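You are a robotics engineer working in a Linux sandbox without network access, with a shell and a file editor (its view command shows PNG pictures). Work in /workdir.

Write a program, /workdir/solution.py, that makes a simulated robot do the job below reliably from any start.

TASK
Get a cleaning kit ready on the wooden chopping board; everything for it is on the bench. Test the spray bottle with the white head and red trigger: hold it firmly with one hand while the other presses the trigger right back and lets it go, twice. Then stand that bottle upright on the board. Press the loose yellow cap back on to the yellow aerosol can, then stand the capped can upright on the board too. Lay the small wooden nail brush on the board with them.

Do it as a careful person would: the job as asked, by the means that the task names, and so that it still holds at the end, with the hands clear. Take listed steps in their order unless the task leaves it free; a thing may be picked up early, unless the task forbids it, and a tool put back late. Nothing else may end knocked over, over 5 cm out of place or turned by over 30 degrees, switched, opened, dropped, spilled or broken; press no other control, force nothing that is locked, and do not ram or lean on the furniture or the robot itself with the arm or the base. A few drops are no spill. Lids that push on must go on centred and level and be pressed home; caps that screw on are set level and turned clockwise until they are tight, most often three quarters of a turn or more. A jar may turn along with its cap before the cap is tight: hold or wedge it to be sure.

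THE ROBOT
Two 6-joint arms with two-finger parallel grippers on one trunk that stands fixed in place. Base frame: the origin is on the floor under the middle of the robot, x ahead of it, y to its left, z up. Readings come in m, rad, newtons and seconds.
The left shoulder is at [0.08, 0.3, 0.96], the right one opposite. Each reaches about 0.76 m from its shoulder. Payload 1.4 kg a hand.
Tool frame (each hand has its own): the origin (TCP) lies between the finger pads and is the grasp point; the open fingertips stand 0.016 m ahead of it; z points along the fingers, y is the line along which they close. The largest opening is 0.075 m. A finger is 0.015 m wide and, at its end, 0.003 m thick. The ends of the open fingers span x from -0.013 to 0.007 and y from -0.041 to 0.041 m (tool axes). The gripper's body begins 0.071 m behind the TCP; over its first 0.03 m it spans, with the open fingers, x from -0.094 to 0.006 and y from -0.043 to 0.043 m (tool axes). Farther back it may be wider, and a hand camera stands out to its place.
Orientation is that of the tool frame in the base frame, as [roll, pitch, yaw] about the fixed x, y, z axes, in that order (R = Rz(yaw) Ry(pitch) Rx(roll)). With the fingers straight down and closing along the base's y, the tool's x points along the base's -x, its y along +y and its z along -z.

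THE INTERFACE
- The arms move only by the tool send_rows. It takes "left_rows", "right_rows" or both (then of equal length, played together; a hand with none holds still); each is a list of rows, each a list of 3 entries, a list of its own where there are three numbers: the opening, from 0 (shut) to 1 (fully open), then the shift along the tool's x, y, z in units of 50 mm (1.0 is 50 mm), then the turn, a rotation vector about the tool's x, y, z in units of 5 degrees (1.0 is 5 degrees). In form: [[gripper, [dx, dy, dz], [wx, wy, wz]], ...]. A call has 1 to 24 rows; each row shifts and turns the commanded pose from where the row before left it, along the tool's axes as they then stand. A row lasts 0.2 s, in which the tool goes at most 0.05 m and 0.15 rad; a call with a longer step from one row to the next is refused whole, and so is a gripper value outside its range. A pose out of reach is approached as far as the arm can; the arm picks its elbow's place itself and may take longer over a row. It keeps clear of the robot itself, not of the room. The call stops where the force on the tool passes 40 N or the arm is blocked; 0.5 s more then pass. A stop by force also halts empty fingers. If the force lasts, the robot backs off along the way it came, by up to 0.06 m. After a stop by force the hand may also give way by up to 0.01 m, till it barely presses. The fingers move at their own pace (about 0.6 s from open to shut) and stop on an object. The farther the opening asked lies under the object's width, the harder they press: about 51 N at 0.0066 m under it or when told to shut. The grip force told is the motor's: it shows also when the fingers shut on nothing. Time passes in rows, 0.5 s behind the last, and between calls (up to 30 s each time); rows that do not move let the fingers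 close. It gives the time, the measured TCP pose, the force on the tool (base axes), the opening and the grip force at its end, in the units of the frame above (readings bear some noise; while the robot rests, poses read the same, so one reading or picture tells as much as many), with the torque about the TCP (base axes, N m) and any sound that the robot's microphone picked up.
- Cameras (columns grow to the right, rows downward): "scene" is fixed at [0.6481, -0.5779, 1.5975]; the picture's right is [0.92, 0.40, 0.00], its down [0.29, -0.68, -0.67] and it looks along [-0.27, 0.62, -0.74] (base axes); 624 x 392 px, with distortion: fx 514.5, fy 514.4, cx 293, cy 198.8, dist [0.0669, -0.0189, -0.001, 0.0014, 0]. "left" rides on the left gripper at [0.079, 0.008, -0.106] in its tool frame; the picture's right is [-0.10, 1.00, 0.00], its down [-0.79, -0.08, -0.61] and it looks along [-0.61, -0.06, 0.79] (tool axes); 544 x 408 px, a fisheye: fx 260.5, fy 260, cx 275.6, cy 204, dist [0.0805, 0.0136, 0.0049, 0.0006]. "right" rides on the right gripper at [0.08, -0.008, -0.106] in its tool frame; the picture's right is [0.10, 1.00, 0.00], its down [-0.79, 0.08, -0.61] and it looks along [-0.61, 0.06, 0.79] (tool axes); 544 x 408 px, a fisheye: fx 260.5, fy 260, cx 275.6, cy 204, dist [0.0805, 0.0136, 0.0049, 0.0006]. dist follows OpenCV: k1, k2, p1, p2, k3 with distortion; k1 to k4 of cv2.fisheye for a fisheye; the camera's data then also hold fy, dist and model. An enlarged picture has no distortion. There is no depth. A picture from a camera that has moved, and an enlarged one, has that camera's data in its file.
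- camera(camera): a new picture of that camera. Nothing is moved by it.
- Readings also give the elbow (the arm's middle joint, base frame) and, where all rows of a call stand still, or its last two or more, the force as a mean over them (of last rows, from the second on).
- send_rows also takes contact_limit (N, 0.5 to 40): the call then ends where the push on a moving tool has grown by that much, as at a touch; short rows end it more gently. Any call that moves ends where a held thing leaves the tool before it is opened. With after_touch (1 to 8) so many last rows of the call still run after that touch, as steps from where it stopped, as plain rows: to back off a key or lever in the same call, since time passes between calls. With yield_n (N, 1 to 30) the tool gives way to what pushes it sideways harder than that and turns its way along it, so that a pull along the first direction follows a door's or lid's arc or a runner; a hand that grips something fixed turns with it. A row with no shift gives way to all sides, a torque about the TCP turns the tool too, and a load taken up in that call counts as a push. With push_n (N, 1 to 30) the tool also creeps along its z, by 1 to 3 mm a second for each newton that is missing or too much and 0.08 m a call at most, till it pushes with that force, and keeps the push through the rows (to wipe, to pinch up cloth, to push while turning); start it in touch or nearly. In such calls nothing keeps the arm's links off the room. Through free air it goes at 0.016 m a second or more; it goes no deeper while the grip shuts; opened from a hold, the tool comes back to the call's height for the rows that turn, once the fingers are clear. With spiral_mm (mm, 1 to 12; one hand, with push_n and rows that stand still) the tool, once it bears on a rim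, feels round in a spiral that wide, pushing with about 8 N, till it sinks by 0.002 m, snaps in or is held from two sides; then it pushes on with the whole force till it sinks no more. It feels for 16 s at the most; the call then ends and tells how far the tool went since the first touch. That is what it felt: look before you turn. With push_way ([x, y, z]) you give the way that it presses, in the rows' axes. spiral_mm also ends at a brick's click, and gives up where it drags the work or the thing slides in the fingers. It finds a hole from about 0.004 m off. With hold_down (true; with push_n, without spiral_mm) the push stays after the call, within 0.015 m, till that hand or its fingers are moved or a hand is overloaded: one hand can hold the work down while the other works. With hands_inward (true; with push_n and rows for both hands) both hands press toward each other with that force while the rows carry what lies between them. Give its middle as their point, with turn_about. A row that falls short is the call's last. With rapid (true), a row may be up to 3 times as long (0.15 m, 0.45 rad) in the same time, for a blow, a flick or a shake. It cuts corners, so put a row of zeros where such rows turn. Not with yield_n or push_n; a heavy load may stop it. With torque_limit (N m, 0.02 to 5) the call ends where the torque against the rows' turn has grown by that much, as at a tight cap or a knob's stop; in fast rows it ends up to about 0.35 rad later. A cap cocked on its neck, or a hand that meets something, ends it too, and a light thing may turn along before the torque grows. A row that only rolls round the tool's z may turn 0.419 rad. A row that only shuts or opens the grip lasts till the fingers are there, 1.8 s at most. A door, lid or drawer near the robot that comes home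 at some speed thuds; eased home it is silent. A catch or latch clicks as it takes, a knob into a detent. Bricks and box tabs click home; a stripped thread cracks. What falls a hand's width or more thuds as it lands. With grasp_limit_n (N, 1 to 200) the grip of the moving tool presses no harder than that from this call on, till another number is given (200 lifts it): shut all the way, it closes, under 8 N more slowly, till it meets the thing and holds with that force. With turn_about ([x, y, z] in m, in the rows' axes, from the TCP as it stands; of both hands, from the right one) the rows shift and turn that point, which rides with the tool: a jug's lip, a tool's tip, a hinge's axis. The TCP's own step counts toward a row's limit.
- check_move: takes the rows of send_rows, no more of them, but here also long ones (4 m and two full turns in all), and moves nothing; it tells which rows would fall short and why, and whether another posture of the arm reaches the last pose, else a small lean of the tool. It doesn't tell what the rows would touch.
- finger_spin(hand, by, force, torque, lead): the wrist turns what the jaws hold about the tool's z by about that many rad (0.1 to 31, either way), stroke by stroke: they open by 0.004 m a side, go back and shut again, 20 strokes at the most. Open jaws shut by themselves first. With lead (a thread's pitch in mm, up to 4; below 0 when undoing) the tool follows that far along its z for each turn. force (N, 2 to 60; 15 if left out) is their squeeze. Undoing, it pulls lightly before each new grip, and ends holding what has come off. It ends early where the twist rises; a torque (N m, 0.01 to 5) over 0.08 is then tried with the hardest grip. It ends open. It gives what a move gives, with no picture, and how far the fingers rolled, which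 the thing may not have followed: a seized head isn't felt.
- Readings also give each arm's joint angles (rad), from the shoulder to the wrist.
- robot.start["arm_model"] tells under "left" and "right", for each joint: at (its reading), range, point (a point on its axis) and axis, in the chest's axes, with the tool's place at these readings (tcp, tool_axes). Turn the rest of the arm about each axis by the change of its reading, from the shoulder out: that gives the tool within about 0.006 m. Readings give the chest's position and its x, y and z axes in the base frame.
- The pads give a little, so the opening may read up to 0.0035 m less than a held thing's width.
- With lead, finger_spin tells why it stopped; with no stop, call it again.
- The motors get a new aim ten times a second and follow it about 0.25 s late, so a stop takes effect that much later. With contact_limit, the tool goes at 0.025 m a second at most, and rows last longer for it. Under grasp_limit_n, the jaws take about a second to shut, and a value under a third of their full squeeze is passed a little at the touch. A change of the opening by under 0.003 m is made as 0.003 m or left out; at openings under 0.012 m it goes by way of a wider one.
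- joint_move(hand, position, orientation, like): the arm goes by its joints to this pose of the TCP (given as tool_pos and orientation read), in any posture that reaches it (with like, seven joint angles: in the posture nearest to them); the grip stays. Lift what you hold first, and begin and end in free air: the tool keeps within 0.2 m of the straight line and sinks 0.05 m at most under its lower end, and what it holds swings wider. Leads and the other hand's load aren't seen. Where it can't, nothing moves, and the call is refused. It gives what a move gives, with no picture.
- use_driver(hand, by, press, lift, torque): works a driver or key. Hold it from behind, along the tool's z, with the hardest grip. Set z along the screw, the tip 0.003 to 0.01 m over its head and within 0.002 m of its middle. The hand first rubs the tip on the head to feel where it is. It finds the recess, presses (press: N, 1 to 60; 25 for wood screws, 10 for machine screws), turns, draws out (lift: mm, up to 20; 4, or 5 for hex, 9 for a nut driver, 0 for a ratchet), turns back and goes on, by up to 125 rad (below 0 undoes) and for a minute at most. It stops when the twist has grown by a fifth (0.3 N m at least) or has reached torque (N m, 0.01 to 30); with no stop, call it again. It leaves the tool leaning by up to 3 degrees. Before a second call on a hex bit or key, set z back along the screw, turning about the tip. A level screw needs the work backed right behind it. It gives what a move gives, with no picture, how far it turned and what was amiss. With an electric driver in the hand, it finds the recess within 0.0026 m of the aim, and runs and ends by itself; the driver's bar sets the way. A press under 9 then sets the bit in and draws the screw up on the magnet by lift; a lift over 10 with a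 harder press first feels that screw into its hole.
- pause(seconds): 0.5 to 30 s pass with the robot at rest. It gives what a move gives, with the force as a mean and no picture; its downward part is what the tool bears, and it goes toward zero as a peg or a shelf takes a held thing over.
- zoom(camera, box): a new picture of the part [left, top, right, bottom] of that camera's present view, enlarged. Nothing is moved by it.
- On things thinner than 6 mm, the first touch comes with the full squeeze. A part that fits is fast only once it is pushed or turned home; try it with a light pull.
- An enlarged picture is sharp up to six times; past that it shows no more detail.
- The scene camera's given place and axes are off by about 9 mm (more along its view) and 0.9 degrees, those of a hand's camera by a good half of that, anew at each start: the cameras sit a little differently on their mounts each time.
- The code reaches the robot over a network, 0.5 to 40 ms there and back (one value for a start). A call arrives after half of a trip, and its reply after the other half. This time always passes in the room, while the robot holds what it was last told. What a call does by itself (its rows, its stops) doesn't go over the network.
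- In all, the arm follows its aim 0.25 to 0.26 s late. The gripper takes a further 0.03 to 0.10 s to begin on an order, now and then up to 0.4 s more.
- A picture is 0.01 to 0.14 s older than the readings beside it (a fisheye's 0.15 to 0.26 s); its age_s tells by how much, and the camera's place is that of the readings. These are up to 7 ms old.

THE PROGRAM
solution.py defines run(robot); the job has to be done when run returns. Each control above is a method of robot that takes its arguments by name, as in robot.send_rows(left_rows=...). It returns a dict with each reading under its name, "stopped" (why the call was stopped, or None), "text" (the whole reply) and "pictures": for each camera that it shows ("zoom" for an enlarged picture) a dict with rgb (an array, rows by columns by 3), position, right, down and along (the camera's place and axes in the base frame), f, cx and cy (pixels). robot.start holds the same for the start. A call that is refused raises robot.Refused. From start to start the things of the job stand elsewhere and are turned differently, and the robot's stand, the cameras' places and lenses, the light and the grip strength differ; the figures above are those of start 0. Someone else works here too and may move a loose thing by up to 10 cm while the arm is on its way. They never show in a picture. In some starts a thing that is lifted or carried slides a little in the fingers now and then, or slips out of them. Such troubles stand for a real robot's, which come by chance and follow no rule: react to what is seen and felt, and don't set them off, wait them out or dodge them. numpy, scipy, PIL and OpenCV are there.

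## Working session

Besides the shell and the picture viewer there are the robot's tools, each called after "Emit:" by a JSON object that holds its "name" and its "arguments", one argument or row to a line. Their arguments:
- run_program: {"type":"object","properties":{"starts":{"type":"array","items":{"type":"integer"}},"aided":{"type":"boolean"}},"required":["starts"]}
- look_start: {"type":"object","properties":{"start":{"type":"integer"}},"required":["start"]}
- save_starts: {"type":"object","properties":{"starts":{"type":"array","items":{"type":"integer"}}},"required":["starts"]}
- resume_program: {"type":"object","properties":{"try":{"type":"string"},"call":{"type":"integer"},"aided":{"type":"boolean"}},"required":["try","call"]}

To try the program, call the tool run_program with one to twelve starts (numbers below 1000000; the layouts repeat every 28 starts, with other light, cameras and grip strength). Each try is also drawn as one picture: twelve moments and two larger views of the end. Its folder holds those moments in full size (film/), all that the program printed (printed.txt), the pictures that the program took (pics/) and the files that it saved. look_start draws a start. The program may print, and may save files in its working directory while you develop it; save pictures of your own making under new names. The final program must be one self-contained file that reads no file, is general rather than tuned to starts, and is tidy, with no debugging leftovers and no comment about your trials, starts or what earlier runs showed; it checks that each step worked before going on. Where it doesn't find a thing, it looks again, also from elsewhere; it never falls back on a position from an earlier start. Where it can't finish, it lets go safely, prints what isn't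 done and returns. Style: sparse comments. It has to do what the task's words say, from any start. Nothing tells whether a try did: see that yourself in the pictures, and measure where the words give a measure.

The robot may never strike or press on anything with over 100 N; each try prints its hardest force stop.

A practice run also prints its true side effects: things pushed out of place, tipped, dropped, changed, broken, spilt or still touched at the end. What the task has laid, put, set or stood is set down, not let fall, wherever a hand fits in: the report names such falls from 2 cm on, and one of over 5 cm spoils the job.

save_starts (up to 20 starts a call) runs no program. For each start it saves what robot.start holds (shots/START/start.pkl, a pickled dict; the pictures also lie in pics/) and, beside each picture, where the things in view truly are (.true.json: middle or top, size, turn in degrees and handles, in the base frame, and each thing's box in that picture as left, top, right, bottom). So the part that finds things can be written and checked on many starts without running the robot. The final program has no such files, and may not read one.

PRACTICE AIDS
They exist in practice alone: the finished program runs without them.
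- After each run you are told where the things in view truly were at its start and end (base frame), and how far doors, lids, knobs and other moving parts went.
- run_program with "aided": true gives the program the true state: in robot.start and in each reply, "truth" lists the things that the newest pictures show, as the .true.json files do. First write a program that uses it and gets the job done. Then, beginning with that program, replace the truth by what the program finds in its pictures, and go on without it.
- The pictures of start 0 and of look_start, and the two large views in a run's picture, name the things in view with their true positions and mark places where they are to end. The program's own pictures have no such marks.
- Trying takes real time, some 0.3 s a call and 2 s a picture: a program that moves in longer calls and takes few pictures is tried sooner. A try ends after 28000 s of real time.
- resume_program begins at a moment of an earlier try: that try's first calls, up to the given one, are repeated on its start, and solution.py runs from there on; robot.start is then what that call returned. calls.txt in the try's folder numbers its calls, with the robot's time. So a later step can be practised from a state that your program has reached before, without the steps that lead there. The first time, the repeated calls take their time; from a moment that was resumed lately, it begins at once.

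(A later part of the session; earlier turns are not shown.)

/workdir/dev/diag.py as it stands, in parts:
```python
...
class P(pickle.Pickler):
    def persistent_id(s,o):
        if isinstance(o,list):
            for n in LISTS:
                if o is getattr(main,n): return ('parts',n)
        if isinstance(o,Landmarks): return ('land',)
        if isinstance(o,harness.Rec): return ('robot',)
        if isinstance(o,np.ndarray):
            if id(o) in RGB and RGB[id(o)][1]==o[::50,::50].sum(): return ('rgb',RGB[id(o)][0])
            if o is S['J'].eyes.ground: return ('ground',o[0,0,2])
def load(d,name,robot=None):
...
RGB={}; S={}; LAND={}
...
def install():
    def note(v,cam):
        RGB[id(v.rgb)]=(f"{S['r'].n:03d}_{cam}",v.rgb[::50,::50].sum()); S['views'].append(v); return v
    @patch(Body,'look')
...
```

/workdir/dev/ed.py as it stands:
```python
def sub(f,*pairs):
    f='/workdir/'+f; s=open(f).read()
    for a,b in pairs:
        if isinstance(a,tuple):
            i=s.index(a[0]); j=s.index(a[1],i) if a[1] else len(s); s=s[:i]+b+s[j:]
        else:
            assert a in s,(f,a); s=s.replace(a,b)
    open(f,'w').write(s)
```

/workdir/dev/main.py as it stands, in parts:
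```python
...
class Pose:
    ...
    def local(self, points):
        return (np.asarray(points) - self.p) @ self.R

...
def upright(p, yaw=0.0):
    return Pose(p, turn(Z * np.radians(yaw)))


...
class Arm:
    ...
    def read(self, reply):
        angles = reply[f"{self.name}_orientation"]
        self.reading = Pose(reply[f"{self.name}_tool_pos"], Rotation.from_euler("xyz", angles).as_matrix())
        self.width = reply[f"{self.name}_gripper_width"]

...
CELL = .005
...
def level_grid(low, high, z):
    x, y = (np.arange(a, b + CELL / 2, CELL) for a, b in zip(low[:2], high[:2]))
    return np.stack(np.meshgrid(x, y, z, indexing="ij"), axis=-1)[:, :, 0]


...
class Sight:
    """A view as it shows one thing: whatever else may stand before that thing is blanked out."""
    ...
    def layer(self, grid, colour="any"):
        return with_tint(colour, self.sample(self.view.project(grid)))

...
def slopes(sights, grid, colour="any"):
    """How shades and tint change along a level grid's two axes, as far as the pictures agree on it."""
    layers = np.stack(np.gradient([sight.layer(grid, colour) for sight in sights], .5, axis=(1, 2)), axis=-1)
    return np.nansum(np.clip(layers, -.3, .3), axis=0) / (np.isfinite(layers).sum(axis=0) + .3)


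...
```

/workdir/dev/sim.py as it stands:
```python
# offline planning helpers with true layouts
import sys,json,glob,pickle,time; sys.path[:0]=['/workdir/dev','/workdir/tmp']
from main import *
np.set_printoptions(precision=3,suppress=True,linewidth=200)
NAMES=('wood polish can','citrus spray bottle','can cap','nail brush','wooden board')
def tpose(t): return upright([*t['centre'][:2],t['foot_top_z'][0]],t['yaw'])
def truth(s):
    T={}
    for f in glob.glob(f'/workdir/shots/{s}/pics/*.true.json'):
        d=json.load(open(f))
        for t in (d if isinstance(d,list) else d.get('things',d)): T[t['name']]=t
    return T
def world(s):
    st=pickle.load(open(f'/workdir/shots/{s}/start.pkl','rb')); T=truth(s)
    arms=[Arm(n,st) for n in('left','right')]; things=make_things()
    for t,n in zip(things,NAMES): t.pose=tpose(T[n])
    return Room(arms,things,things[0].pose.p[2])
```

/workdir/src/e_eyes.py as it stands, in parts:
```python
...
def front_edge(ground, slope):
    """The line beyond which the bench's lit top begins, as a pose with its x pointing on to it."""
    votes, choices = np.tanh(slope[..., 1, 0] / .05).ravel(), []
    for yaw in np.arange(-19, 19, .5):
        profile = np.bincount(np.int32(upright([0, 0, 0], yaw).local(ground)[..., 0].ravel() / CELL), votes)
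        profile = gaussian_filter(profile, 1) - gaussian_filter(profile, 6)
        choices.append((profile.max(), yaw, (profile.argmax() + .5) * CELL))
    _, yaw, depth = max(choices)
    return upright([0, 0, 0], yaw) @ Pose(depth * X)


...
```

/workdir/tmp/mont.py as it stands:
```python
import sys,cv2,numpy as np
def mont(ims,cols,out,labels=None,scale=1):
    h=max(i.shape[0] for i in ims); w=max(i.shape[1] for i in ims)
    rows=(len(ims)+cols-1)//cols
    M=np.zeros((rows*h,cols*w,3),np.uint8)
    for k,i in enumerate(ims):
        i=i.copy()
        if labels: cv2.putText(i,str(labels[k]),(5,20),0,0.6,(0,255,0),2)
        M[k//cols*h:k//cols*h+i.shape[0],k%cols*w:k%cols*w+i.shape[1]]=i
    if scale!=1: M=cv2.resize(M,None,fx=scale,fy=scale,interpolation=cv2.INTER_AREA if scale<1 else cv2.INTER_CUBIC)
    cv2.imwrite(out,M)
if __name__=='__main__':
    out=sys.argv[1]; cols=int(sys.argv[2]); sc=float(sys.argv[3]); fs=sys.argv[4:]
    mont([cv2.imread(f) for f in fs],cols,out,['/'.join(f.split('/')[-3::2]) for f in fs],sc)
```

Emit:
{"name": "run_program", "arguments": {
  "starts": [56,57],
  "aided": true
}}

```text
start 56: the program ran to its end; ended at 52 s after 37 calls; force stops 0; side effects: none; picture: runs/016_start56/film.png
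truly, at the start (base frame, m): citrus spray bottle middle [0.616, -0.23, 0.963], turned -5.0 degrees; citrus spray trigger middle [0.6, -0.229, 1.061], turned to -0.0 degrees (shut 0.0, open 19.0); board top [0.585, -0.003, 0.885], turned 166.0 degrees; wood polish can middle [0.494, -0.203, 0.973], turned -162.0 degrees; nail brush middle [0.565, 0.22, 0.88], turned 149.0 degrees; can cap middle [0.524, -0.303, 0.883], turned -95.0 degrees; wood polish button middle [0.494, -0.203, 1.091], slid to -0.0 (shut 0.0, open 0.003); bench middle drawer middle [0.655, -0.208, 0.738], slid to 0.0 (shut 0.0, open 0.32); spray head middle [0.627, -0.231, 0.993], turned -5.0 degrees; bench left drawer middle [0.691, 0.24, 0.738], slid to 0.0 (shut 0.0, open 0.32); wooden board middle [0.585, -0.003, 0.874], turned 166.0 degrees; wooden spoon middle [0.568, -0.627, 0.871], turned -95.0 degrees; lot card middle [0.775, -0.479, 0.864], turned -106.0 degrees; bench right drawer middle [0.619, -0.657, 0.738], slid to 0.0 (shut 0.0, open 0.32)
truly, at the end (base frame, m): citrus spray bottle middle [0.616, -0.23, 0.963], turned -5.0 degrees; citrus spray trigger middle [0.6, -0.229, 1.061], turned to -0.0 degrees (shut 0.0, open 19.0); board top [0.585, -0.003, 0.885], turned 166.0 degrees; wood polish can middle [0.494, -0.203, 0.973], turned -162.0 degrees; nail brush middle [0.565, 0.22, 0.88], turned 149.0 degrees; wood polish button middle [0.494, -0.203, 1.091], slid to -0.0 (shut 0.0, open 0.003); can cap middle [0.524, -0.303, 0.883], turned -95.0 degrees; spray head middle [0.627, -0.231, 0.993], turned -5.0 degrees; wooden board middle [0.585, -0.003, 0.874], turned 166.0 degrees
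truly, parts that move: citrus spray trigger turns from 0 (shut) to 19 (open) degrees: -0 at the start, -0 to -0 on the way, -0 at the end; wood polish button slides from 0 (shut) to 3 (open) mm: -0 at the start, -0 to -0 on the way, -0 at the end; bench middle drawer slides from 0 (shut) to 320 (open) mm: 0 at the start, 0 to 0 on the way, 0 at the end; bench left drawer slides from 0 (shut) to 320 (open) mm: 0 at the start, 0 to 0 on the way, 0 at the end; bench right drawer slides from 0 (shut) to 320 (open) mm: 0 at the start, 0 to 0 on the way, 0 at the end
EXC
)][0])
                                       ~^^^^^^^^^^^
IndexError: too many indices for array: array is 1-dimensional, but 2 were indexed
real 80

start 57: the program ran to its end; ended at 50 s after 37 calls; force stops 0; side effects: none; picture: runs/016_start57/film.png
truly, at the start (base frame, m): citrus spray bottle middle [0.587, -0.136, 0.965], turned 3.0 degrees; citrus spray trigger middle [0.571, -0.136, 1.063], turned to -0.0 degrees (shut 0.0, open 19.0); board top [0.539, 0.155, 0.888], turned 90.0 degrees; wood polish can middle [0.524, -0.065, 0.975], turned -177.0 degrees; nail brush middle [0.504, 0.383, 0.883], turned 163.0 degrees; can cap middle [0.505, -0.219, 0.886], turned -87.0 degrees; wooden board middle [0.539, 0.155, 0.877], turned 90.0 degrees; bench left drawer middle [0.603, 0.34, 0.741], slid to 0.0 (shut 0.0, open 0.32); wooden spoon middle [0.589, -0.536, 0.873], turned -87.0 degrees; bench middle drawer middle [0.623, -0.109, 0.741], slid to 0.0 (shut 0.0, open 0.32); spray head middle [0.599, -0.135, 0.995], turned 3.0 degrees; wood polish button middle [0.524, -0.065, 1.094], slid to -0.0 (shut 0.0, open 0.003); bench right drawer middle [0.643, -0.559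, 0.741], slid to 0.0 (shut 0.0, open 0.32); lot card middle [0.776, -0.363, 0.866], turned -98.0 degrees; dinner plate middle [0.785, 0.223, 0.878], turned -87.0 degrees
truly, at the end (base frame, m): citrus spray bottle middle [0.587, -0.136, 0.965], turned 3.0 degrees; citrus spray trigger middle [0.571, -0.136, 1.063], turned to -0.0 degrees (shut 0.0, open 19.0); board top [0.539, 0.155, 0.888], turned 90.0 degrees; wood polish can middle [0.524, -0.065, 0.975], turned -177.0 degrees; nail brush middle [0.504, 0.383, 0.883], turned 163.0 degrees; wood polish button middle [0.524, -0.065, 1.094], slid to -0.0 (shut 0.0, open 0.003); spray head middle [0.599, -0.135, 0.995], turned 3.0 degrees; can cap middle [0.505, -0.219, 0.886], turned -87.0 degrees; wooden board middle [0.539, 0.155, 0.877], turned 90.0 degrees; bench middle drawer middle [0.623, -0.109, 0.741], slid to 0.0 (shut 0.0, open 0.32); wooden spoon middle [0.589, -0.536, 0.873], turned -87.0 degrees
truly, parts that move: citrus spray trigger turns from 0 (shut) to 19 (open) degrees: -0 at the start, -0 to -0 on the way, -0 at the end; bench left drawer slides from 0 (shut) to 320 (open) mm: 0 at the start, 0 to 0 on the way, 0 at the end; bench middle drawer slides from 0 (shut) to 320 (open) mm: 0 at the start, 0 to 0 on the way, 0 at the end; wood polish button slides from 0 (shut) to 3 (open) mm: -0 at the start, -0 to -0 on the way, -0 at the end; bench right drawer slides from 0 (shut) to 320 (open) mm: 0 at the start, 0 to 0 on the way, 0 at the end
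EXC
)][0])
                                       ~^^^^^^^^^^^
IndexError: too many indices for array: array is 1-dimensional, but 2 were indexed
real 77
```

```bash
cd /workdir && cat runs/016_start56/out.txt; head -12 runs/016_start57/out.txt; ls -la runs/016_start56 runs/016_start56/pics | head -30
```

```text
== find the things 0 0
      search can () True [ 0.496 -0.203  0.861] e[2 0 -3]
      search spray bottle () True [ 0.617 -0.229  0.86 ] e[1 1 -4] y1
      search cap () True [ 0.523 -0.301  0.862] e[-1 2 -1]
      search nail brush () True [0.564 0.22  0.859] e[-1 -0 -4] y-0
      search board () True [ 0.583 -0.003  0.86 ] e[-2 -0 -3] y0
  bench 0.8601 cloud 457 edge 0.181
== test the spray bottle 33 30.7
  37 go<take<make_way<test_bottle:  (can 0.60/533 tle 0.59/546 cap 0.83/84 ush 0.69/74 ard 0.75/317)
Traceback (most recent call last):
  File "/workdir/dev/harness.py", line 26, in run
    try: fn(r)
         ~~^^^
  File "/workdir/dev/diag.py", line 83, in run
    def run(r): go_on(r,Job(r))
                ~~~~~^^^^^^^^^^
  File "/workdir/dev/diag.py", line 78, in go_on
    try: J.persist(step)
         ~~~~~~~~~^^^^^^
  File "/workdir/dev/main.py", line 1079, in persist
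    return step()
  File "/workdir/dev/main.py", line 1343, in test_bottle
    self.make_way()
    ~~~~~~~~~~~~~^^
  File "/workdir/dev/main.py", line 1337, in make_way
    arm = self.take(can)
  File "/workdir/dev/main.py", line 1206, in take
    self.go(arm, (thing.pose @ hold).back(STAND_OFF))
    ~~~~~~~^^^^^^^^^^^^^^^^^^^^^^^^^^^^^^^^^^^^^^^^^^
  File "/workdir/dev/main.py", line 1154, in go
    self.confirm(*filter(None, [arm.held]), needed=False)
    ~~~~~~~~~~~~^^^^^^^^^^^^^^^^^^^^^^^^^^^^^^^^^^^^^^^^^
  File "/workdir/dev/main.py", line 1135, in confirm
    self.eyes.observe(*things, arms=arms)
    ~~~~~~~~~~~~~~~~~^^^^^^^^^^^^^^^^^^^^
  File "/workdir/dev/diag.py", line 39, in <lambda>
    old=getattr(cls,name); setattr(cls,name,lambda *a,**k:f(old,*a,**k))
                                                          ~^^^^^^^^^^^^
  File "/workdir/dev/diag.py", line 73, in _
    print(line); snap(views=S['views'],close=S['close'],targets=[t.name for t in ts],before=before,fits=S['fits'],where=where); return r
                 ~~~~^^^^^^^^^^^^^^^^^^^^^^^^^^^^^^^^^^^^^^^^^^^^^^^^^^^^^^^^^^^^^^^^^^^^^^^^^^^^^^^^^^^^^^^^^^^^^^^^^^^^^^^^^
  File "/workdir/dev/diag.py", line 36, in snap
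    r=S['r']; P(open(f's{r.n:04d}.pkl','wb')).dump(dict(J=S['J'],T=dict(r.truth),step=S['step'],**k))
              ~~~~~~~~~~~~~~~~~~~~~~~~~~~~~~~~~~~~^^^^^^^^^^^^^^^^^^^^^^^^^^^^^^^^^^^^^^^^^^^^^^^^^^^
  File "/workdir/dev/diag.py", line 15, in persistent_id
    if id(o) in RGB and RGB[id(o)][1]==o[::50,::50].sum(): return ('rgb',RGB[id(o)][0])
                                       ~^^^^^^^^^^^
IndexError: too many indices for array: array is 1-dimensional, but 2 were indexed
real 80
== find the things 0 0
      search can () True [ 0.524 -0.066  0.864] e[0 -1 -2]
      search spray bottle () True [ 0.587 -0.136  0.864] e[-0 0 -2] y-0
      search cap () True [ 0.504 -0.219  0.865] e[-1 0 -1]
      search nail brush () True [0.504 0.382 0.863] e[-0 -1 -3] y0
      search board () True [0.538 0.155 0.864] e[-1 -0 -2] y-0
  bench 0.8636 cloud 447 edge 0.158
== test the spray bottle 33 29.3
  37 go<take<make_way<test_bottle:  (can 0.68/473 tle 0.62/427 cap 0.80/127 ush 0.71/74 ard 0.84/245)
Traceback (most recent call last):
  File "/workdir/dev/harness.py", line 26, in run
    try: fn(r)
runs/016_start56:
total 15860
drwxr-xr-x  4 agent agent     4096 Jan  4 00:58 .
drwxr-xr-x 29 agent agent     4096 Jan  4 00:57 ..
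-rw-r--r--  1 agent agent      650 Jan  1  1970 calls.txt
drwxr-xr-x  2 agent agent     4096 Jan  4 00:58 film
-rw-r--r--  1 agent agent  1355857 Jan  1  1970 film.png
-rw-r--r--  1 agent agent  1968236 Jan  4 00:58 land.pkl
-rw-r--r--  1 agent agent    98849 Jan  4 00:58 log.pkl
-rw-r--r--  1 agent agent     2590 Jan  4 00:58 out.txt
drwxr-xr-x  2 agent agent     4096 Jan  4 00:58 pics
-rw-r--r--  1 agent agent      155 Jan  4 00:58 printed.txt
-rw-r--r--  1 agent agent 11390542 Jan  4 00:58 s0033.pkl
-rw-r--r--  1 agent agent  1382603 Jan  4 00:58 s0037.pkl
-rw-r--r--  1 agent agent       67 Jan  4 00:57 solution.py

runs/016_start56/pics:
total 7884
drwxr-xr-x 2 agent agent   4096 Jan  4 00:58 .
drwxr-xr-x 4 agent agent   4096 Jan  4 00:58 ..
-rw-r--r-- 1 agent agent    273 Jan  1  1970 000_left.json
-rw-r--r-- 1 agent agent 268336 Jan  1  1970 000_left.png
-rw-r--r-- 1 agent agent    272 Jan  1  1970 000_right.json
-rw-r--r-- 1 agent agent 321266 Jan  1  1970 000_right.png
-rw-r--r-- 1 agent agent    276 Jan  1  1970 000_scene.json
-rw-r--r-- 1 agent agent 343213 Jan  1  1970 000_scene.png
-rw-r--r-- 1 agent agent    272 Jan  1  1970 002_left.json
-rw-r--r-- 1 agent agent 272320 Jan  1  1970 002_left.png
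-rw-r--r-- 1 agent agent    275 Jan  1  1970 003_right.json
-rw-r--r-- 1 agent agent 323582 Jan  1  1970 003_right.png
```

```bash
cd /workdir && sed -i 's/if id(o) in RGB and RGB/if o.ndim==3 and id(o) in RGB and RGB/' dev/diag.py && cat > tmp/ed1.py <<'E'
from diag import *
from mont import mont
ims=[]
for d in sys.argv[1:]:
    s=load(d,'s0033.pkl'); J=s['J']; E=J.eyes; G=E.ground; views=s['views']
    sights=[Sight(v) for v in views]
    L=np.nanmedian([x.layer(G)[...,:3] for x in sights],0); im=np.uint8(np.clip(np.exp(np.nan_to_num(L))-40,0,255))[...,::-1]
    sl=slopes(sights,G)
    ims3=[im,np.uint8(np.dstack([127+127*np.tanh(sl[...,1,0]/.05)]*3)),np.uint8(np.dstack([255*E.clutter]*3))]
    b=J.bottle.pose
    for i in ims3:
        i=cv2.resize(np.ascontiguousarray(i),None,fx=2,fy=2,interpolation=0)
        for P,c in((E.edge,(0,0,255)),(b@Pose(-.158*X),(0,255,0))):
            for y in np.arange(-1,1,.03):
                p=(P([0,y,0])-G[0,0])/CELL*2+.5; cv2.circle(i,(int(p[1]),int(p[0])),1,c,-1)
        ims.append(i[::-1,::-1])
mont(ims,3,'tmp/m0.png')
E
dev/py tmp/ed1.py runs/016_start56 runs/016_start57 2>&1 | tail -3
```

```text
    if i[0]=='rgb': return np.ascontiguousarray(cv2.imread(f'{d}/pics/{i[1]}.png')[...,::-1])
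                                                ~~~~~~~~~~~~~~~~~~~~~~~~~~~~~~~~~~^^^^^^^^^^
TypeError: 'NoneType' object is not subscriptable
```

View /workdir/tmp/m0.png

```text
The path /workdir/tmp/m0.png does not exist. Please provide a valid path.
```

```bash
cd /workdir && ls runs/016_start56/pics/*.png | xargs -n1 basename | tr '\n' ' '; cat runs/016_start56/calls.txt | tr '\n' ';'; ls runs/016_start57/pics/*.png | xargs -n1 basename | tr '\n' ' '; python - <<'E'
import pickletools
for op,a,_ in pickletools.genops(open('/workdir/runs/016_start56/s0033.pkl','rb')):
    if isinstance(a,str) and ('_left' in a or '_right' in a): print(a,end=' ')
E
```

```text
000_left.png 000_right.png 000_scene.png 002_left.png 003_right.png 006_left.png 007_right.png 009_left.png 010_right.png 013_left.png 014_right.png 016_left.png 017_right.png 020_left.png 021_right.png 023_left.png 024_right.png 027_left.png 028_right.png 030_left.png 031_right.png 033_left.png 034_right.png 037_left.png 038_right.png 042_left.png 043_right.png 1 2.0 s send_rows;2 2.0 s camera;3 2.1 s camera;4 5.2 s send_rows;5 5.3 s camera;6 5.3 s camera;7 8.3 s send_rows;8 8.4 s camera;9 8.4 s camera;10 10.6 s send_rows;11 10.6 s camera;12 10.7 s camera;13 14.3 s send_rows;14 14.3 s camera;15 14.4 s camera;16 18.5 s send_rows;17 18.6 s camera;18 18.6 s camera;19 21.2 s send_rows;20 21.2 s camera;21 21.3 s camera;22 23.9 s send_rows;23 23.9 s camera;24 23.9 s camera;25 26.3 s send_rows;26 26.4 s camera;27 26.4 s camera;28 28.4 s send_rows;29 28.4 s camera;30 28.5 s camera;31 30.7 s send_rows;32 30.7 s camera;33 30.8 s camera;34 50.2 s send_rows;35 52.0 s send_rows;36 52.0 s camera;37 52.1 s camera;000_left.png 000_right.png 000_scene.png 002_left.png 003_right.png 006_left.png 007_right.png 009_left.png 010_right.png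 012_left.png 013_right.png 016_left.png 017_right.png 019_left.png 020_right.png 023_left.png 024_right.png 026_left.png 027_right.png 029_left.png 030_right.png 033_left.png 034_right.png 036_left.png 037_right.png 041_left.png 042_right.png 002_left 003_right 005_left 006_right 008_left 009_right 011_left 012_right 014_left 015_right 017_left 018_right 020_left 021_right 023_left 024_right 026_left 027_right 029_left 030_right 032_left 033_right 
```

```bash
cd /workdir && python - <<'E'
import glob,os,pickle
for d in glob.glob('runs/016_*'):
    ns=[int(l.split()[0]) for l in open(d+'/calls.txt') if 'camera' in l]; ps=sorted(glob.glob(d+'/pics/*.png'))[3:]
    for n,p in zip(ns,ps): os.symlink(os.path.abspath(p),f"{d}/v{n:03d}_{p.split('_')[-1]}")
s=open('dev/diag.py').read()
s=s.replace("f'{d}/pics/{i[1]}.png'","f'{d}/v{i[1]}.png'").replace("S['views'].append(v); return v","S['views'].append(v); cv2.imwrite(f\"v{RGB[id(v.rgb)][0]}.png\",v.rgb[...,::-1]); return v")
s=s.replace("            if o is S['J']","            if o.ndim==2 and o.shape[1]==128 and S['step']: return ('none',)\n            if o is S['J']")
open('dev/diag.py','w').write(s)
E
dev/py tmp/ed1.py runs/016_start56 runs/016_start57 2>&1 | tail -3
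```

```text
(no output)
```

View /workdir/tmp/m0.png

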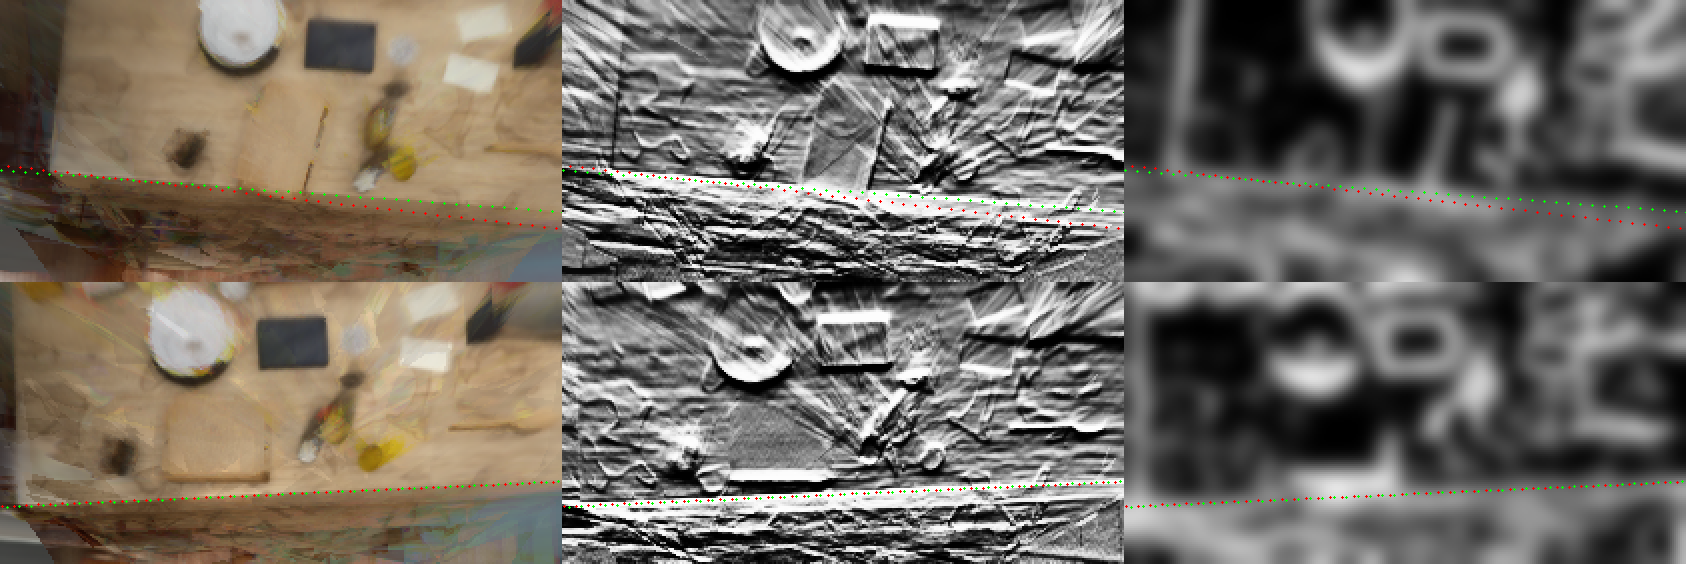

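```bash
cd /workdir && cat > tmp/ed2.py <<'E'
import pd,diag
from diag import *
from sim import tpose
from scipy.ndimage import gaussian_filter as gf
import warnings; warnings.simplefilter('ignore')
def fe(ground,slope,k,shift):
    votes, choices = np.tanh(slope[..., 1, 0] / k).ravel(), []
    for yaw in np.arange(-19, 19, .5):
        profile = np.bincount(np.int32(upright([0, 0, 0], yaw).local(ground)[..., 0].ravel() / CELL), votes)
        profile = gf(profile, .8) - np.roll(gf(profile, 2 if shift else 6),-shift)
        choices.append((profile.max(), yaw, (profile.argmax() + .5) * CELL))
    _, yaw, depth = max(choices)
    return upright([0, 0, 0], yaw) @ Pose(depth * X)
def data():
    for k in pd.RUNS:
        rec,_,_=pd.load(k); yield k,rec[0]['views'],tpose(rec[0]['T']['citrus spray bottle'])
    for d in sorted(glob.glob('runs/*/s0033.pkl')):
        s=load(*d.rsplit('/',1)); yield d,s['views'],s['J'].bottle.pose
for k,views,b in data():
    G=level_grid([.25,-.7],[.95,.7],b.p[2]-.002); sl=slopes([Sight(v) for v in views],G)
    print(k,[(int(e.local(b.p)[0]*1e3),round(float(e.yaw-b.yaw),1)) for e in [fe(G,sl,*a) for a in((.05,0),(.2,0),(.05,4),(.12,4),(.25,4))]])
E
dev/py tmp/ed2.py 2>&1 | tail -20
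```

```text
28 [(159, 0.5), (159, 0.5), (159, 0.5), (159, 0.5), (159, 0.5)]
29 [(158, -0.5), (158, -0.5), (158, -0.5), (158, -0.5), (158, -0.5)]
30 [(156, 0.5), (156, 0.5), (156, 0.5), (156, 0.5), (156, 0.5)]
31 [(158, 0.0), (158, 0.0), (158, 0.0), (158, 0.0), (158, 0.0)]
33 [(158, -0.5), (158, -0.5), (158, -0.5), (158, -0.5), (158, -0.5)]
34 [(156, 0.0), (156, 0.0), (156, 0.0), (156, 0.0), (156, 0.0)]
35 [(155, 0.0), (155, 0.0), (155, 0.0), (155, 0.0), (155, 0.0)]
36 [(157, 0.5), (157, 0.5), (157, 0.5), (157, 0.5), (157, 0.5)]
37 [(156, 0.0), (156, 0.0), (156, 0.0), (156, 0.0), (156, 0.0)]
38 [(160, -0.5), (160, -0.5), (153, 0.0), (153, 0.0), (153, 0.0)]
40 [(158, 0.0), (158, 0.0), (158, 0.0), (158, 0.0), (158, 0.0)]
42 [(180, 0.0), (160, 0.0), (155, 0.0), (155, 0.0), (155, 0.0)]
runs/016_start56/s0033.pkl [(155, -0.3), (155, -0.3), (155, -0.3), (155, -0.3), (155, -0.3)]
runs/016_start57/s0033.pkl [(157, -0.2), (157, -0.2), (157, -0.2), (157, -0.2), (157, -0.2)]
```

```bash
cd /workdir && cat > tmp/e.py <<'E'
from ed import sub
sub('src/e_eyes.py',
("np.tanh(slope[..., 1, 0] / .05)","np.tanh(slope[..., 1, 0] / .2)"),
("gaussian_filter(profile, 1) - gaussian_filter(profile, 6)","gaussian_filter(profile, .8) - np.roll(gaussian_filter(profile, 2), -4)"))
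sub('tmp/ed2.py',(("    G=level_grid",None),"""    print(k,[(int(e.local(b.p)[0]*1e3),round(float(e.yaw-b.yaw),1)) for dz in(-.008,-.004,0,.004) for G in [level_grid([.25,-.7],[.95,.7],b.p[2]+dz)] for e in [front_edge(G,slopes([Sight(v) for v in views],G))]])"""))
E
dev/py tmp/e.py; dev/py tmp/ed2.py 2>&1 | tail -20
```

```text
28 [(148, 1.0), (153, 1.0), (159, 0.5), (164, 0.5)]
29 [(153, -0.5), (158, -0.5), (158, -0.5), (163, -0.5)]
30 [(151, 0.5), (151, 0.5), (156, 0.5), (161, 0.5)]
31 [(153, 0.0), (158, 0.0), (158, 0.0), (163, 0.0)]
33 [(153, -0.5), (153, -0.5), (158, -0.5), (163, -0.5)]
34 [(151, 0.0), (156, 0.0), (156, 0.0), (161, 0.0)]
35 [(148, 0.5), (153, 0.5), (158, 0.5), (160, 0.0)]
36 [(152, 0.5), (157, 0.5), (157, 0.5), (162, 0.5)]
37 [(151, 0.0), (156, 0.0), (156, 0.0), (161, 0.0)]
38 [(148, 0.0), (153, 0.0), (160, -0.5), (158, 0.0)]
40 [(153, 0.0), (158, 0.0), (158, 0.0), (163, 0.0)]
42 [(155, 0.0), (155, 0.0), (160, 0.0), (160, 0.0)]
runs/016_start56/s0033.pkl [(148, 0.2), (155, -0.3), (155, -0.3), (160, -0.3)]
runs/016_start57/s0033.pkl [(152, -0.2), (152, -0.2), (157, -0.2), (162, -0.2)]
```

Emit:
{"name": "run_program", "arguments": {
  "starts": [56,57],
  "aided": true
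}}

```text
start 56: the program ran to its end; ended at 258 s after 269 calls; force stops 0; side effects: none; picture: runs/017_start56/film.png
truly, at the start (base frame, m): citrus spray bottle middle [0.616, -0.23, 0.963], turned -5.0 degrees; citrus spray trigger middle [0.6, -0.229, 1.061], turned to -0.0 degrees (shut 0.0, open 19.0); board top [0.585, -0.003, 0.885], turned 166.0 degrees; wood polish can middle [0.494, -0.203, 0.973], turned -162.0 degrees; nail brush middle [0.565, 0.22, 0.88], turned 149.0 degrees; can cap middle [0.524, -0.303, 0.883], turned -95.0 degrees; wood polish button middle [0.494, -0.203, 1.091], slid to -0.0 (shut 0.0, open 0.003); bench middle drawer middle [0.655, -0.208, 0.738], slid to 0.0 (shut 0.0, open 0.32); spray head middle [0.627, -0.231, 0.993], turned -5.0 degrees; bench left drawer middle [0.691, 0.24, 0.738], slid to 0.0 (shut 0.0, open 0.32); wooden board middle [0.585, -0.003, 0.874], turned 166.0 degrees; wooden spoon middle [0.568, -0.627, 0.871], turned -95.0 degrees; lot card middle [0.775, -0.479, 0.864], turned -106.0 degrees; bench right drawer middle [0.619, -0.657, 0.738], slid to 0.0 (shut 0.0, open 0.32)
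truly, at the end (base frame, m): citrus spray bottle middle [0.643, 0.025, 0.985], turned -13.0 degrees; citrus spray trigger middle [0.627, 0.029, 1.083], turned to -0.0 degrees (shut 0.0, open 19.0); board top [0.585, -0.003, 0.885], turned 166.0 degrees; wood polish can middle [0.618, -0.052, 0.995], turned -124.0 degrees; nail brush middle [0.524, 0.035, 0.902], turned 132.0 degrees; can cap middle [0.618, -0.052, 1.109], turned -51.0 degrees; spray head middle [0.654, 0.023, 1.015], turned -13.0 degrees; wooden board middle [0.585, -0.003, 0.874], turned 166.0 degrees
truly, parts that move: citrus spray trigger turns from 0 (shut) to 19 (open) degrees: -0 at the start, -0 to 19 on the way, -0 at the end; wood polish button slides from 0 (shut) to 3 (open) mm: -0 at the start, -0 to -0 on the way, -0 at the end; bench middle drawer slides from 0 (shut) to 320 (open) mm: 0 at the start, 0 to 0 on the way, 0 at the end; bench left drawer slides from 0 (shut) to 320 (open) mm: 0 at the start, 0 to 0 on the way, 0 at the end; bench right drawer slides from 0 (shut) to 320 (open) mm: 0 at the start, 0 to 0 on the way, 0 at the end; spray starch button slides from 0 (shut) to 3 (open) mm: -0 at the start, -0 to -0 on the way, -0 at the end
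he hands clear 263 253.1
  269 check_kit: | BOARD s0.55 n318 d1.9 m1 e[-11 0 -2] y0  (can 0.58/529 tle 0.67/399 ush 0.78/143)
DONE 269 257.6
real 544

start 57: the program ran to its end; ended at 252 s after 272 calls; force stops 0; side effects: none; picture: runs/017_start57/film.png
truly, at the start (base frame, m): citrus spray bottle middle [0.587, -0.136, 0.965], turned 3.0 degrees; citrus spray trigger middle [0.571, -0.136, 1.063], turned to -0.0 degrees (shut 0.0, open 19.0); board top [0.539, 0.155, 0.888], turned 90.0 degrees; wood polish can middle [0.524, -0.065, 0.975], turned -177.0 degrees; nail brush middle [0.504, 0.383, 0.883], turned 163.0 degrees; can cap middle [0.505, -0.219, 0.886], turned -87.0 degrees; wooden board middle [0.539, 0.155, 0.877], turned 90.0 degrees; bench left drawer middle [0.603, 0.34, 0.741], slid to 0.0 (shut 0.0, open 0.32); wooden spoon middle [0.589, -0.536, 0.873], turned -87.0 degrees; bench middle drawer middle [0.623, -0.109, 0.741], slid to 0.0 (shut 0.0, open 0.32); spray head middle [0.599, -0.135, 0.995], turned 3.0 degrees; wood polish button middle [0.524, -0.065, 1.094], slid to -0.0 (shut 0.0, open 0.003); bench right drawer middle [0.643, -0.559, 0.741], slid to 0.0 (shut 0.0, open 0.32); lot card middle [0.776, -0.363, 0.866], turned -98.0 degrees; dinner plate middle [0.785, 0.223, 0.878], turned -87.0 degrees
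truly, at the end (base frame, m): citrus spray bottle middle [0.58, 0.104, 0.987], turned 78.0 degrees; citrus spray trigger middle [0.576, 0.088, 1.085], turned to -0.0 degrees (shut 0.0, open 19.0); board top [0.539, 0.155, 0.888], turned 90.0 degrees; wood polish can middle [0.497, 0.082, 0.997], turned -166.0 degrees; nail brush middle [0.517, 0.223, 0.905], turned 140.0 degrees; can cap middle [0.497, 0.082, 1.111], turned -61.0 degrees; spray head middle [0.582, 0.115, 1.017], turned 78.0 degrees; wooden board middle [0.539, 0.155, 0.877], turned 90.0 degrees
truly, parts that move: citrus spray trigger turns from 0 (shut) to 19 (open) degrees: -0 at the start, -0 to 19 on the way, -0 at the end; bench left drawer slides from 0 (shut) to 320 (open) mm: 0 at the start, 0 to 0 on the way, 0 at the end; bench middle drawer slides from 0 (shut) to 320 (open) mm: 0 at the start, 0 to 0 on the way, 0 at the end; wood polish button slides from 0 (shut) to 3 (open) mm: -0 at the start, -0 to -0 on the way, -0 at the end; bench right drawer slides from 0 (shut) to 320 (open) mm: 0 at the start, 0 to 0 on the way, 0 at the end; spray starch button slides from 0 (shut) to 3 (open) mm: -0 at the start, -0 to -0 on the way, -0 at the end
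he hands clear 266 247.8
  272 check_kit: | BOARD s0.89 n295 d1.9 m1 e[-1 2 -0] y-0  (can 0.64/434 tle 0.66/476 ush 0.80/112)
DONE 272 251.7
real 549
```

```bash
cd /workdir && cut -c1-200 runs/017_start56/out.txt; cut -c1-200 runs/017_start57/out.txt | grep -v " go<"; du -sh runs/017_start56
```

```text
== find the things 0 0
      search can () True [ 0.496 -0.203  0.86 ] e[2 0 -3]
      search spray bottle () True [ 0.617 -0.229  0.859] e[1 1 -5] y1
      search cap () True [ 0.524 -0.301  0.861] e[-0 2 -2]
      search nail brush () True [0.563 0.219 0.859] e[-2 -1 -4] y-0
      search board () True [ 0.583 -0.003  0.86 ] e[-2 -0 -3] y0
  bench 0.8593 cloud 479 edge 0.154
== test the spray bottle 33 30.8
  37 go<take<make_way<test_bottle:  (can 0.60/536 tle 0.60/550 cap 0.83/84 ush 0.67/74 ard 0.76/311)
  41 take<make_way<test_bottle: | CAN s0.71 n465 d1.6 m1 e[3 1 -4]  (tle 0.61/469 cap 0.72/41 ush 0.63/74 ard 0.77/315)
  43 take<make_way<test_bottle: | CAN s0.72 n97 d2.0 m0 e[4 1 -4]  (tle 0.65/55 cap 0.70/38 ush 0.64/34 ard 0.82/91)
  49 take<make_way<test_bottle: | CAN* s0.79 n260 d2.0 m2 e[3 1 -1] tilt 2/1  (tle 0.63/360 cap 0.46/13 ush 0.65/37 ard 0.78/233)
  53 go<set_down<make_way<test_bottle: | CAN* s0.78 n260 d2.1 m1 e[2 1 -1] tilt 2/1  (tle 0.63/395 cap 0.66/84 ush 0.00/0 ard 0.76/253)
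  57 set_down<make_way<test_bottle: | CAN* s0.71 n213 d2.6 m2 e[3 2 -1] tilt 1/2  (tle 0.62/554 cap 0.73/116 ush 0.00/0 ard 0.69/150)
  65 set_down<make_way<test_bottle: | CAN s0.68 n444 d2.0 m1 e[4 2 -4]  (tle 0.61/598 cap 0.77/140 ush 0.00/0 ard 0.71/166)
  69 go<take<test_bottle:  (can 0.60/212 tle 0.62/465 cap 0.70/135 ush 0.00/0 ard 0.74/204)
  73 take<test_bottle: | SPRAY BOTTLE s0.74 n586 d1.5 m2 e[3 2 -5] y1  (can 0.55/174 cap 0.66/137 ush 0.00/0 ard 0.75/231)
  75 take<test_bottle: | SPRAY BOTTLE s0.65 n221 d1.6 m2 e[5 1 -5] y2  (can 0.00/0 cap 0.56/19 ush 0.00/0 ard 0.48/39)
  81 take<test_bottle: | SPRAY BOTTLE* s0.67 n446 d1.9 m3 e[4 1 -4] y1 tilt 1/0  (can 0.48/82 cap 0.54/40 ush 0.00/0 ard 0.76/214)
  85 go<test_bottle: | SPRAY BOTTLE* s0.73 n438 d1.8 m4 e[3 0 -6] y-1 tilt 1/1  (can 0.52/139 cap 0.61/55 ush 0.00/0 ard 0.75/195)
  89 test_bottle: | SPRAY BOTTLE* s0.70 n435 d1.7 m1 e[4 0 -5] y0 tilt 0/1  (can 0.54/152 cap 0.65/84 ush 0.04/1 ard 0.76/154)
  92 go<test_bottle:  (can 0.59/142 cap 0.71/84 ush 0.00/1 ard 0.66/76)
  95 go<test_bottle:  (can 0.62/191 cap 0.75/79 ush 0.04/1 ard 0.32/7)
  97 test_bottle: | SPRAY BOTTLE* s0.74 n217 d2.2 m3 e[4 -2 -2] y0 tilt 2/1  (can 0.37/101 cap 0.00/0 ush 0.00/0 ard 0.00/0)
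   !! 100 ['heard: click']
   !! 102 ['heard: click']
== stand the bottle on the board 106 115.8
  110 put_on_board: | BOARD s0.61 n183 d2.8 m9 e[-11 2 -3] y1  (can 0.52/149 cap 0.67/84 ush 0.74/75)
  114 set_down<put_on_board: | SPRAY BOTTLE* s0.71 n366 d1.7 m4 e[2 1 -4] y1 tilt 4/3  (can 0.50/131 cap 0.66/84 ush 0.78/74 ard 0.50/165)
  122 set_down<put_on_board: | SPRAY BOTTLE s0.72 n507 d1.5 m1 e[1 2 -4] y-0  (can 0.05/1 cap 0.56/36 ush 0.77/74 ard 0.57/157)
== press the cap on to the can 122 134.8
  126 go<take<seat_cap<cap_can:  (can 0.45/110 tle 0.65/402 cap 0.49/17 ush 0.17/3 ard 0.58/224)
  129 go<take<seat_cap<cap_can:  (can 0.41/61 tle 0.68/543 cap 0.78/140 ush 0.17/3 ard 0.58/253)
  134 take<seat_cap<cap_can: | CAP s0.87 n167 d2.0 m1 e[-1 1 -2]  (can 0.62/297 tle 0.65/623 ush 0.17/3 ard 0.73/272)
  137 take<seat_cap<cap_can: | CAP s0.83 n82 d1.7 m1 e[-1 2 -2]  (can 0.53/89 tle 0.66/284 ush 0.00/0 ard 0.63/66)
  144 take<seat_cap<cap_can: | CAP* s0.86 n90 d1.6 m1 e[-0 2 -3] tilt 1/0  (can 0.50/167 tle 0.65/592 ush 0.12/2 ard 0.67/245)
  150 go<seat_cap<cap_can: | CAP* s0.85 n107 d1.6 m2 e[2 2 -3] tilt 1/0  (can 0.53/344 tle 0.61/419 ush 0.00/0 ard 0.78/177)
  155 seat_cap<cap_can: | CAN s0.71 n406 d1.8 m1 e[3 2 -3] | CAP* s0.88 n120 d1.7 m1 e[4 3 -3] tilt 0/2  (tle 0.64/295 ush 0.00/0 ard 0.71/134)
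  161 seat_cap<cap_can: | CAN s0.64 n363 d2.0 m1 e[3 2 -3] | CAP* s0.85 n83 d1.8 m1 e[4 3 -3] tilt 0/2  (tle 0.63/295 ush 0.00/0 ard 0.70/131)
  170 seat_cap<cap_can: | CAN s0.81 n282 d2.3 m0 e[2 2 -2] | CAP s0.86 n121 d2.4 m2 e[3 3 -2]  (tle 0.64/295 ush 0.00/0 ard 0.75/162)
   !! 179 ['heard: snap']
== stand the can on the board 182 188.1
  187 take<put_on_board: | CAN s0.81 n467 d1.7 m2 e[5 2 -3]  (tle 0.66/295 ush 0.00/0 ard 0.68/129)
  189 take<put_on_board: | CAN s0.71 n96 d1.8 m1 e[4 2 -3]  (tle 0.00/0 ush 0.00/0 ard 0.00/0)
  195 take<put_on_board: | CAN* s0.74 n223 d2.6 m2 e[3 3 -2] tilt 3/3  (tle 0.66/295 ush 0.00/0 ard 0.64/104)
  199 put_on_board: | BOARD s0.57 n179 d3.0 m3 e[-14 3 -3] y1  (tle 0.61/238 ush 0.79/74)
  203 go<set_down<put_on_board: | CAN* s0.76 n233 d2.5 m0 e[3 2 -3] tilt 3/2  (tle 0.60/489 ush 0.77/74 ard 0.74/240)
  207 go<set_down<put_on_board: | CAN* s0.75 n257 d2.2 m1 e[3 -1 -5] tilt 2/1  (tle 0.57/548 ush 0.77/74 ard 0.62/199)
  211 set_down<put_on_board: | CAN* s0.76 n262 d2.0 m1 e[4 -1 -4] tilt 1/1  (tle 0.62/269 ush 0.78/75 ard 0.64/176)
  219 set_down<put_on_board: | CAN s0.79 n467 d1.6 m4 e[3 0 -5]  (tle 0.67/361 ush 0.75/88 ard 0.65/177)
== lay the nail brush on the board 219 220.6
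  223 go<take<put_on_board:  (can 0.62/437 tle 0.65/400 ush 0.66/148 ard 0.55/324)
  228 take<put_on_board: | NAIL BRUSH s0.76 n136 d2.1 m1 e[-1 -1 -3] y0  (can 0.56/353 tle 0.65/168 ard 0.47/321)
  231 take<put_on_board: | NAIL BRUSH s0.57 n33 d2.7 m2 e[-1 -1 -2] y0  (can 0.68/69 tle 0.21/5 ard 0.44/81)
  238 take<put_on_board: | NAIL BRUSH* s0.80 n68 d2.3 m1 e[-2 -2 -1] y-0 tilt 2/1  (can 0.62/392 tle 0.68/139 ard 0.54/249)
  243 put_on_board: | BOARD s0.59 n269 d2.1 m5 e[-11 -0 -2] y-1  (can 0.65/350 tle 0.73/218)
  248 go<set_down<put_on_board: | NAIL BRUSH* s0.79 n74 d2.2 m2 e[0 -0 -2] y1 tilt 2/0  (can 0.57/301 tle 0.64/190 ard 0.76/253)
  253 set_down<put_on_board: | NAIL BRUSH* s0.78 n65 d2.0 m1 e[0 -0 -2] y2 tilt 2/0  (can 0.58/273 tle 0.68/239 ard 0.58/267)
  263 set_down<put_on_board: | NAIL BRUSH s0.76 n139 d1.9 m3 e[-0 -1 -2] y0  (can 0.63/389 tle 0.71/230 ard 0.51/295)
== check the kit with the hands clear 263 253.1
  269 check_kit: | BOARD s0.55 n318 d1.9 m1 e[-11 0 -2] y0  (can 0.58/529 tle 0.67/399 ush 0.78/143)
DONE 269 257.6
real 544
== find the things 0 0
      search can () True [ 0.524 -0.065  0.865] e[0 0 -1]
      search spray bottle () True [ 0.587 -0.135  0.865] e[-0 1 -1] y-0
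      search cap () True [ 0.504 -0.218  0.865] e[-1 1 -1]
      search nail brush () True [0.503 0.383 0.865] e[-1 -0 -1] y1
      search board () True [0.538 0.156 0.865] e[-1 1 -1] y-0
  bench 0.8646 cloud 443 edge 0.158
== test the spray bottle 33 29.5
  41 take<make_way<test_bottle: | CAN s0.73 n467 d1.5 m1 e[0 1 -1]  (tle 0.65/269 cap 0.73/84 ush 0.52/42 ard 0.89/240)
  43 take<make_way<test_bottle: | CAN s0.65 n89 d2.2 m2 e[2 -0 -1]  (tle 0.71/87 cap 0.00/0 ush 0.42/29 ard 0.79/78)
  49 take<make_way<test_bottle: | CAN* s0.68 n257 d2.2 m2 e[1 0 -2] tilt 2/2  (tle 0.62/289 cap 0.74/84 ush 0.56/23 ard 0.85/137)
  61 set_down<make_way<test_bottle: | CAN* s0.67 n223 d2.7 m1 e[1 2 -1] tilt 1/1  (tle 0.64/564 cap 0.81/117 ush 0.00/0 ard 0.81/75)
  69 set_down<make_way<test_bottle: | CAN s0.73 n445 d1.9 m1 e[1 2 -1]  (tle 0.63/601 cap 0.83/142 ush 0.00/0 ard 0.80/75)
  77 take<test_bottle: | SPRAY BOTTLE s0.74 n591 d1.5 m2 e[0 3 -1] y-1  (can 0.58/170 cap 0.78/134 ush 0.00/0 ard 0.84/141)
  79 take<test_bottle: | SPRAY BOTTLE s0.45 n203 d1.7 m1 e[2 2 -1] y-0  (can 0.00/0 cap 0.50/20 ush 0.00/0 ard 0.61/29)
  85 take<test_bottle: | SPRAY BOTTLE* s0.67 n426 d1.8 m2 e[2 2 -1] y1 tilt 1/0  (can 0.12/35 cap 0.66/53 ush 0.00/0 ard 0.81/102)
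  89 test_bottle: | SPRAY BOTTLE* s0.64 n375 d1.8 m3 e[2 -1 -1] y-0 tilt 0/1  (can 0.47/191 cap 0.76/84 ush 0.43/13 ard 0.81/103)
  97 test_bottle: | SPRAY BOTTLE* s0.72 n215 d2.2 m3 e[1 -1 1] y-0 tilt 2/1  (can 0.01/6 cap 0.00/0 ush 0.00/0 ard 0.00/0)
   !! 101 ['heard: click']
   !! 103 ['heard: click']
== stand the bottle on the board 107 114.2
  112 put_on_board: | BOARD s0.91 n260 d1.7 m2 e[-1 0 -0] y-0  (can 0.57/181 cap 0.71/84 ush 0.67/80)
  116 set_down<put_on_board: | SPRAY BOTTLE* s0.61 n468 d1.6 m4 e[2 -1 -0] y1 tilt 3/3  (can 0.56/154 cap 0.73/84 ush 0.74/67 ard 0.83/195)
  124 set_down<put_on_board: | SPRAY BOTTLE s0.65 n598 d1.4 m1 e[1 -0 -0] y1  (can 0.56/155 cap 0.68/84 ush 0.80/84 ard 0.80/210)
== press the cap on to the can 124 131.6
  133 take<seat_cap<cap_can: | CAP s0.89 n166 d1.9 m1 e[-2 1 -0]  (can 0.66/328 tle 0.73/609 ush 0.00/0 ard 0.85/151)
  136 take<seat_cap<cap_can: | CAP s0.80 n82 d1.7 m0 e[-2 1 -0]  (can 0.50/84 tle 0.70/308 ush 0.00/0 ard 0.38/49)
  143 take<seat_cap<cap_can: | CAP* s0.85 n88 d1.6 m2 e[-1 1 -1] tilt 4/1  (can 0.60/141 tle 0.70/608 ush 0.00/0 ard 0.77/125)
  154 seat_cap<cap_can: | CAN s0.75 n401 d1.7 m1 e[-0 1 -1] | CAP* s0.88 n118 d1.6 m1 e[1 1 -2] tilt 1/3  (tle 0.71/263 ush 0.00/0 ard 0.60/25)
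  160 seat_cap<cap_can: | CAN s0.68 n354 d1.9 m1 e[-0 2 -1] | CAP* s0.84 n84 d1.7 m0 e[2 1 -3] tilt 1/3  (tle 0.70/263 ush 0.00/0 ard 0.59/25)
  169 seat_cap<cap_can: | CAN s0.82 n258 d2.2 m1 e[0 1 -0] | CAP s0.88 n124 d2.2 m2 e[1 1 -0]  (tle 0.70/263 ush 0.00/0 ard 0.75/52)
   !! 180 ['heard: snap']
== stand the can on the board 183 183.9
  188 take<put_on_board: | CAN s0.83 n474 d1.6 m1 e[1 1 -1]  (tle 0.68/266 ush 0.00/0 ard 0.60/28)
  192 take<put_on_board: | CAN s0.78 n85 d2.0 m1 e[1 2 -2] tilt 0/1  (tle 0.00/0 ush 0.00/0 ard 0.00/0)
  198 take<put_on_board: | CAN* s0.75 n228 d2.6 m2 e[1 2 0] tilt 3/3  (tle 0.69/268 ush 0.00/0 ard 0.61/27)
  202 put_on_board: | BOARD s0.86 n151 d2.4 m1 e[-1 1 -0] y-0  (tle 0.67/302 ush 0.73/63)
  214 set_down<put_on_board: | CAN* s0.81 n239 d1.7 m2 e[0 1 -2] tilt 1/1  (tle 0.65/293 ush 0.83/105 ard 0.81/176)
  222 set_down<put_on_board: | CAN s0.80 n339 d1.4 m2 e[1 0 -1]  (tle 0.70/377 ush 0.84/137 ard 0.82/194)
== lay the nail brush on the board 222 216.6
  231 take<put_on_board: | NAIL BRUSH s0.80 n136 d1.9 m1 e[0 -1 -1] y1  (can 0.68/540 tle 0.62/477 ard 0.86/299)
  234 take<put_on_board: | NAIL BRUSH s0.60 n58 d2.1 m2 e[2 -2 -1] y0  (can 0.61/104 tle 0.75/127 ard 0.63/97)
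  241 take<put_on_board: | NAIL BRUSH* s0.72 n66 d2.3 m3 e[-1 -1 2] y-0 tilt 1/0  (can 0.67/415 tle 0.67/435 ard 0.80/270)
  246 put_on_board: | BOARD s0.87 n281 d2.0 m1 e[-1 2 -1] y-0  (can 0.68/415 tle 0.65/421)
  256 set_down<put_on_board: | NAIL BRUSH* s0.73 n52 d2.2 m1 e[-1 -1 0] y-1 tilt 0/2  (can 0.64/418 tle 0.61/240 ard 0.80/279)
  266 set_down<put_on_board: | NAIL BRUSH s0.73 n114 d1.8 m1 e[-1 1 -1] y1  (can 0.66/382 tle 0.64/295 ard 0.74/305)
== check the kit with the hands clear 266 247.8
  272 check_kit: | BOARD s0.89 n295 d1.9 m1 e[-1 2 -0] y-0  (can 0.64/434 tle 0.66/476 ush 0.80/112)
DONE 272 251.7
real 549
132M	runs/017_start56
```

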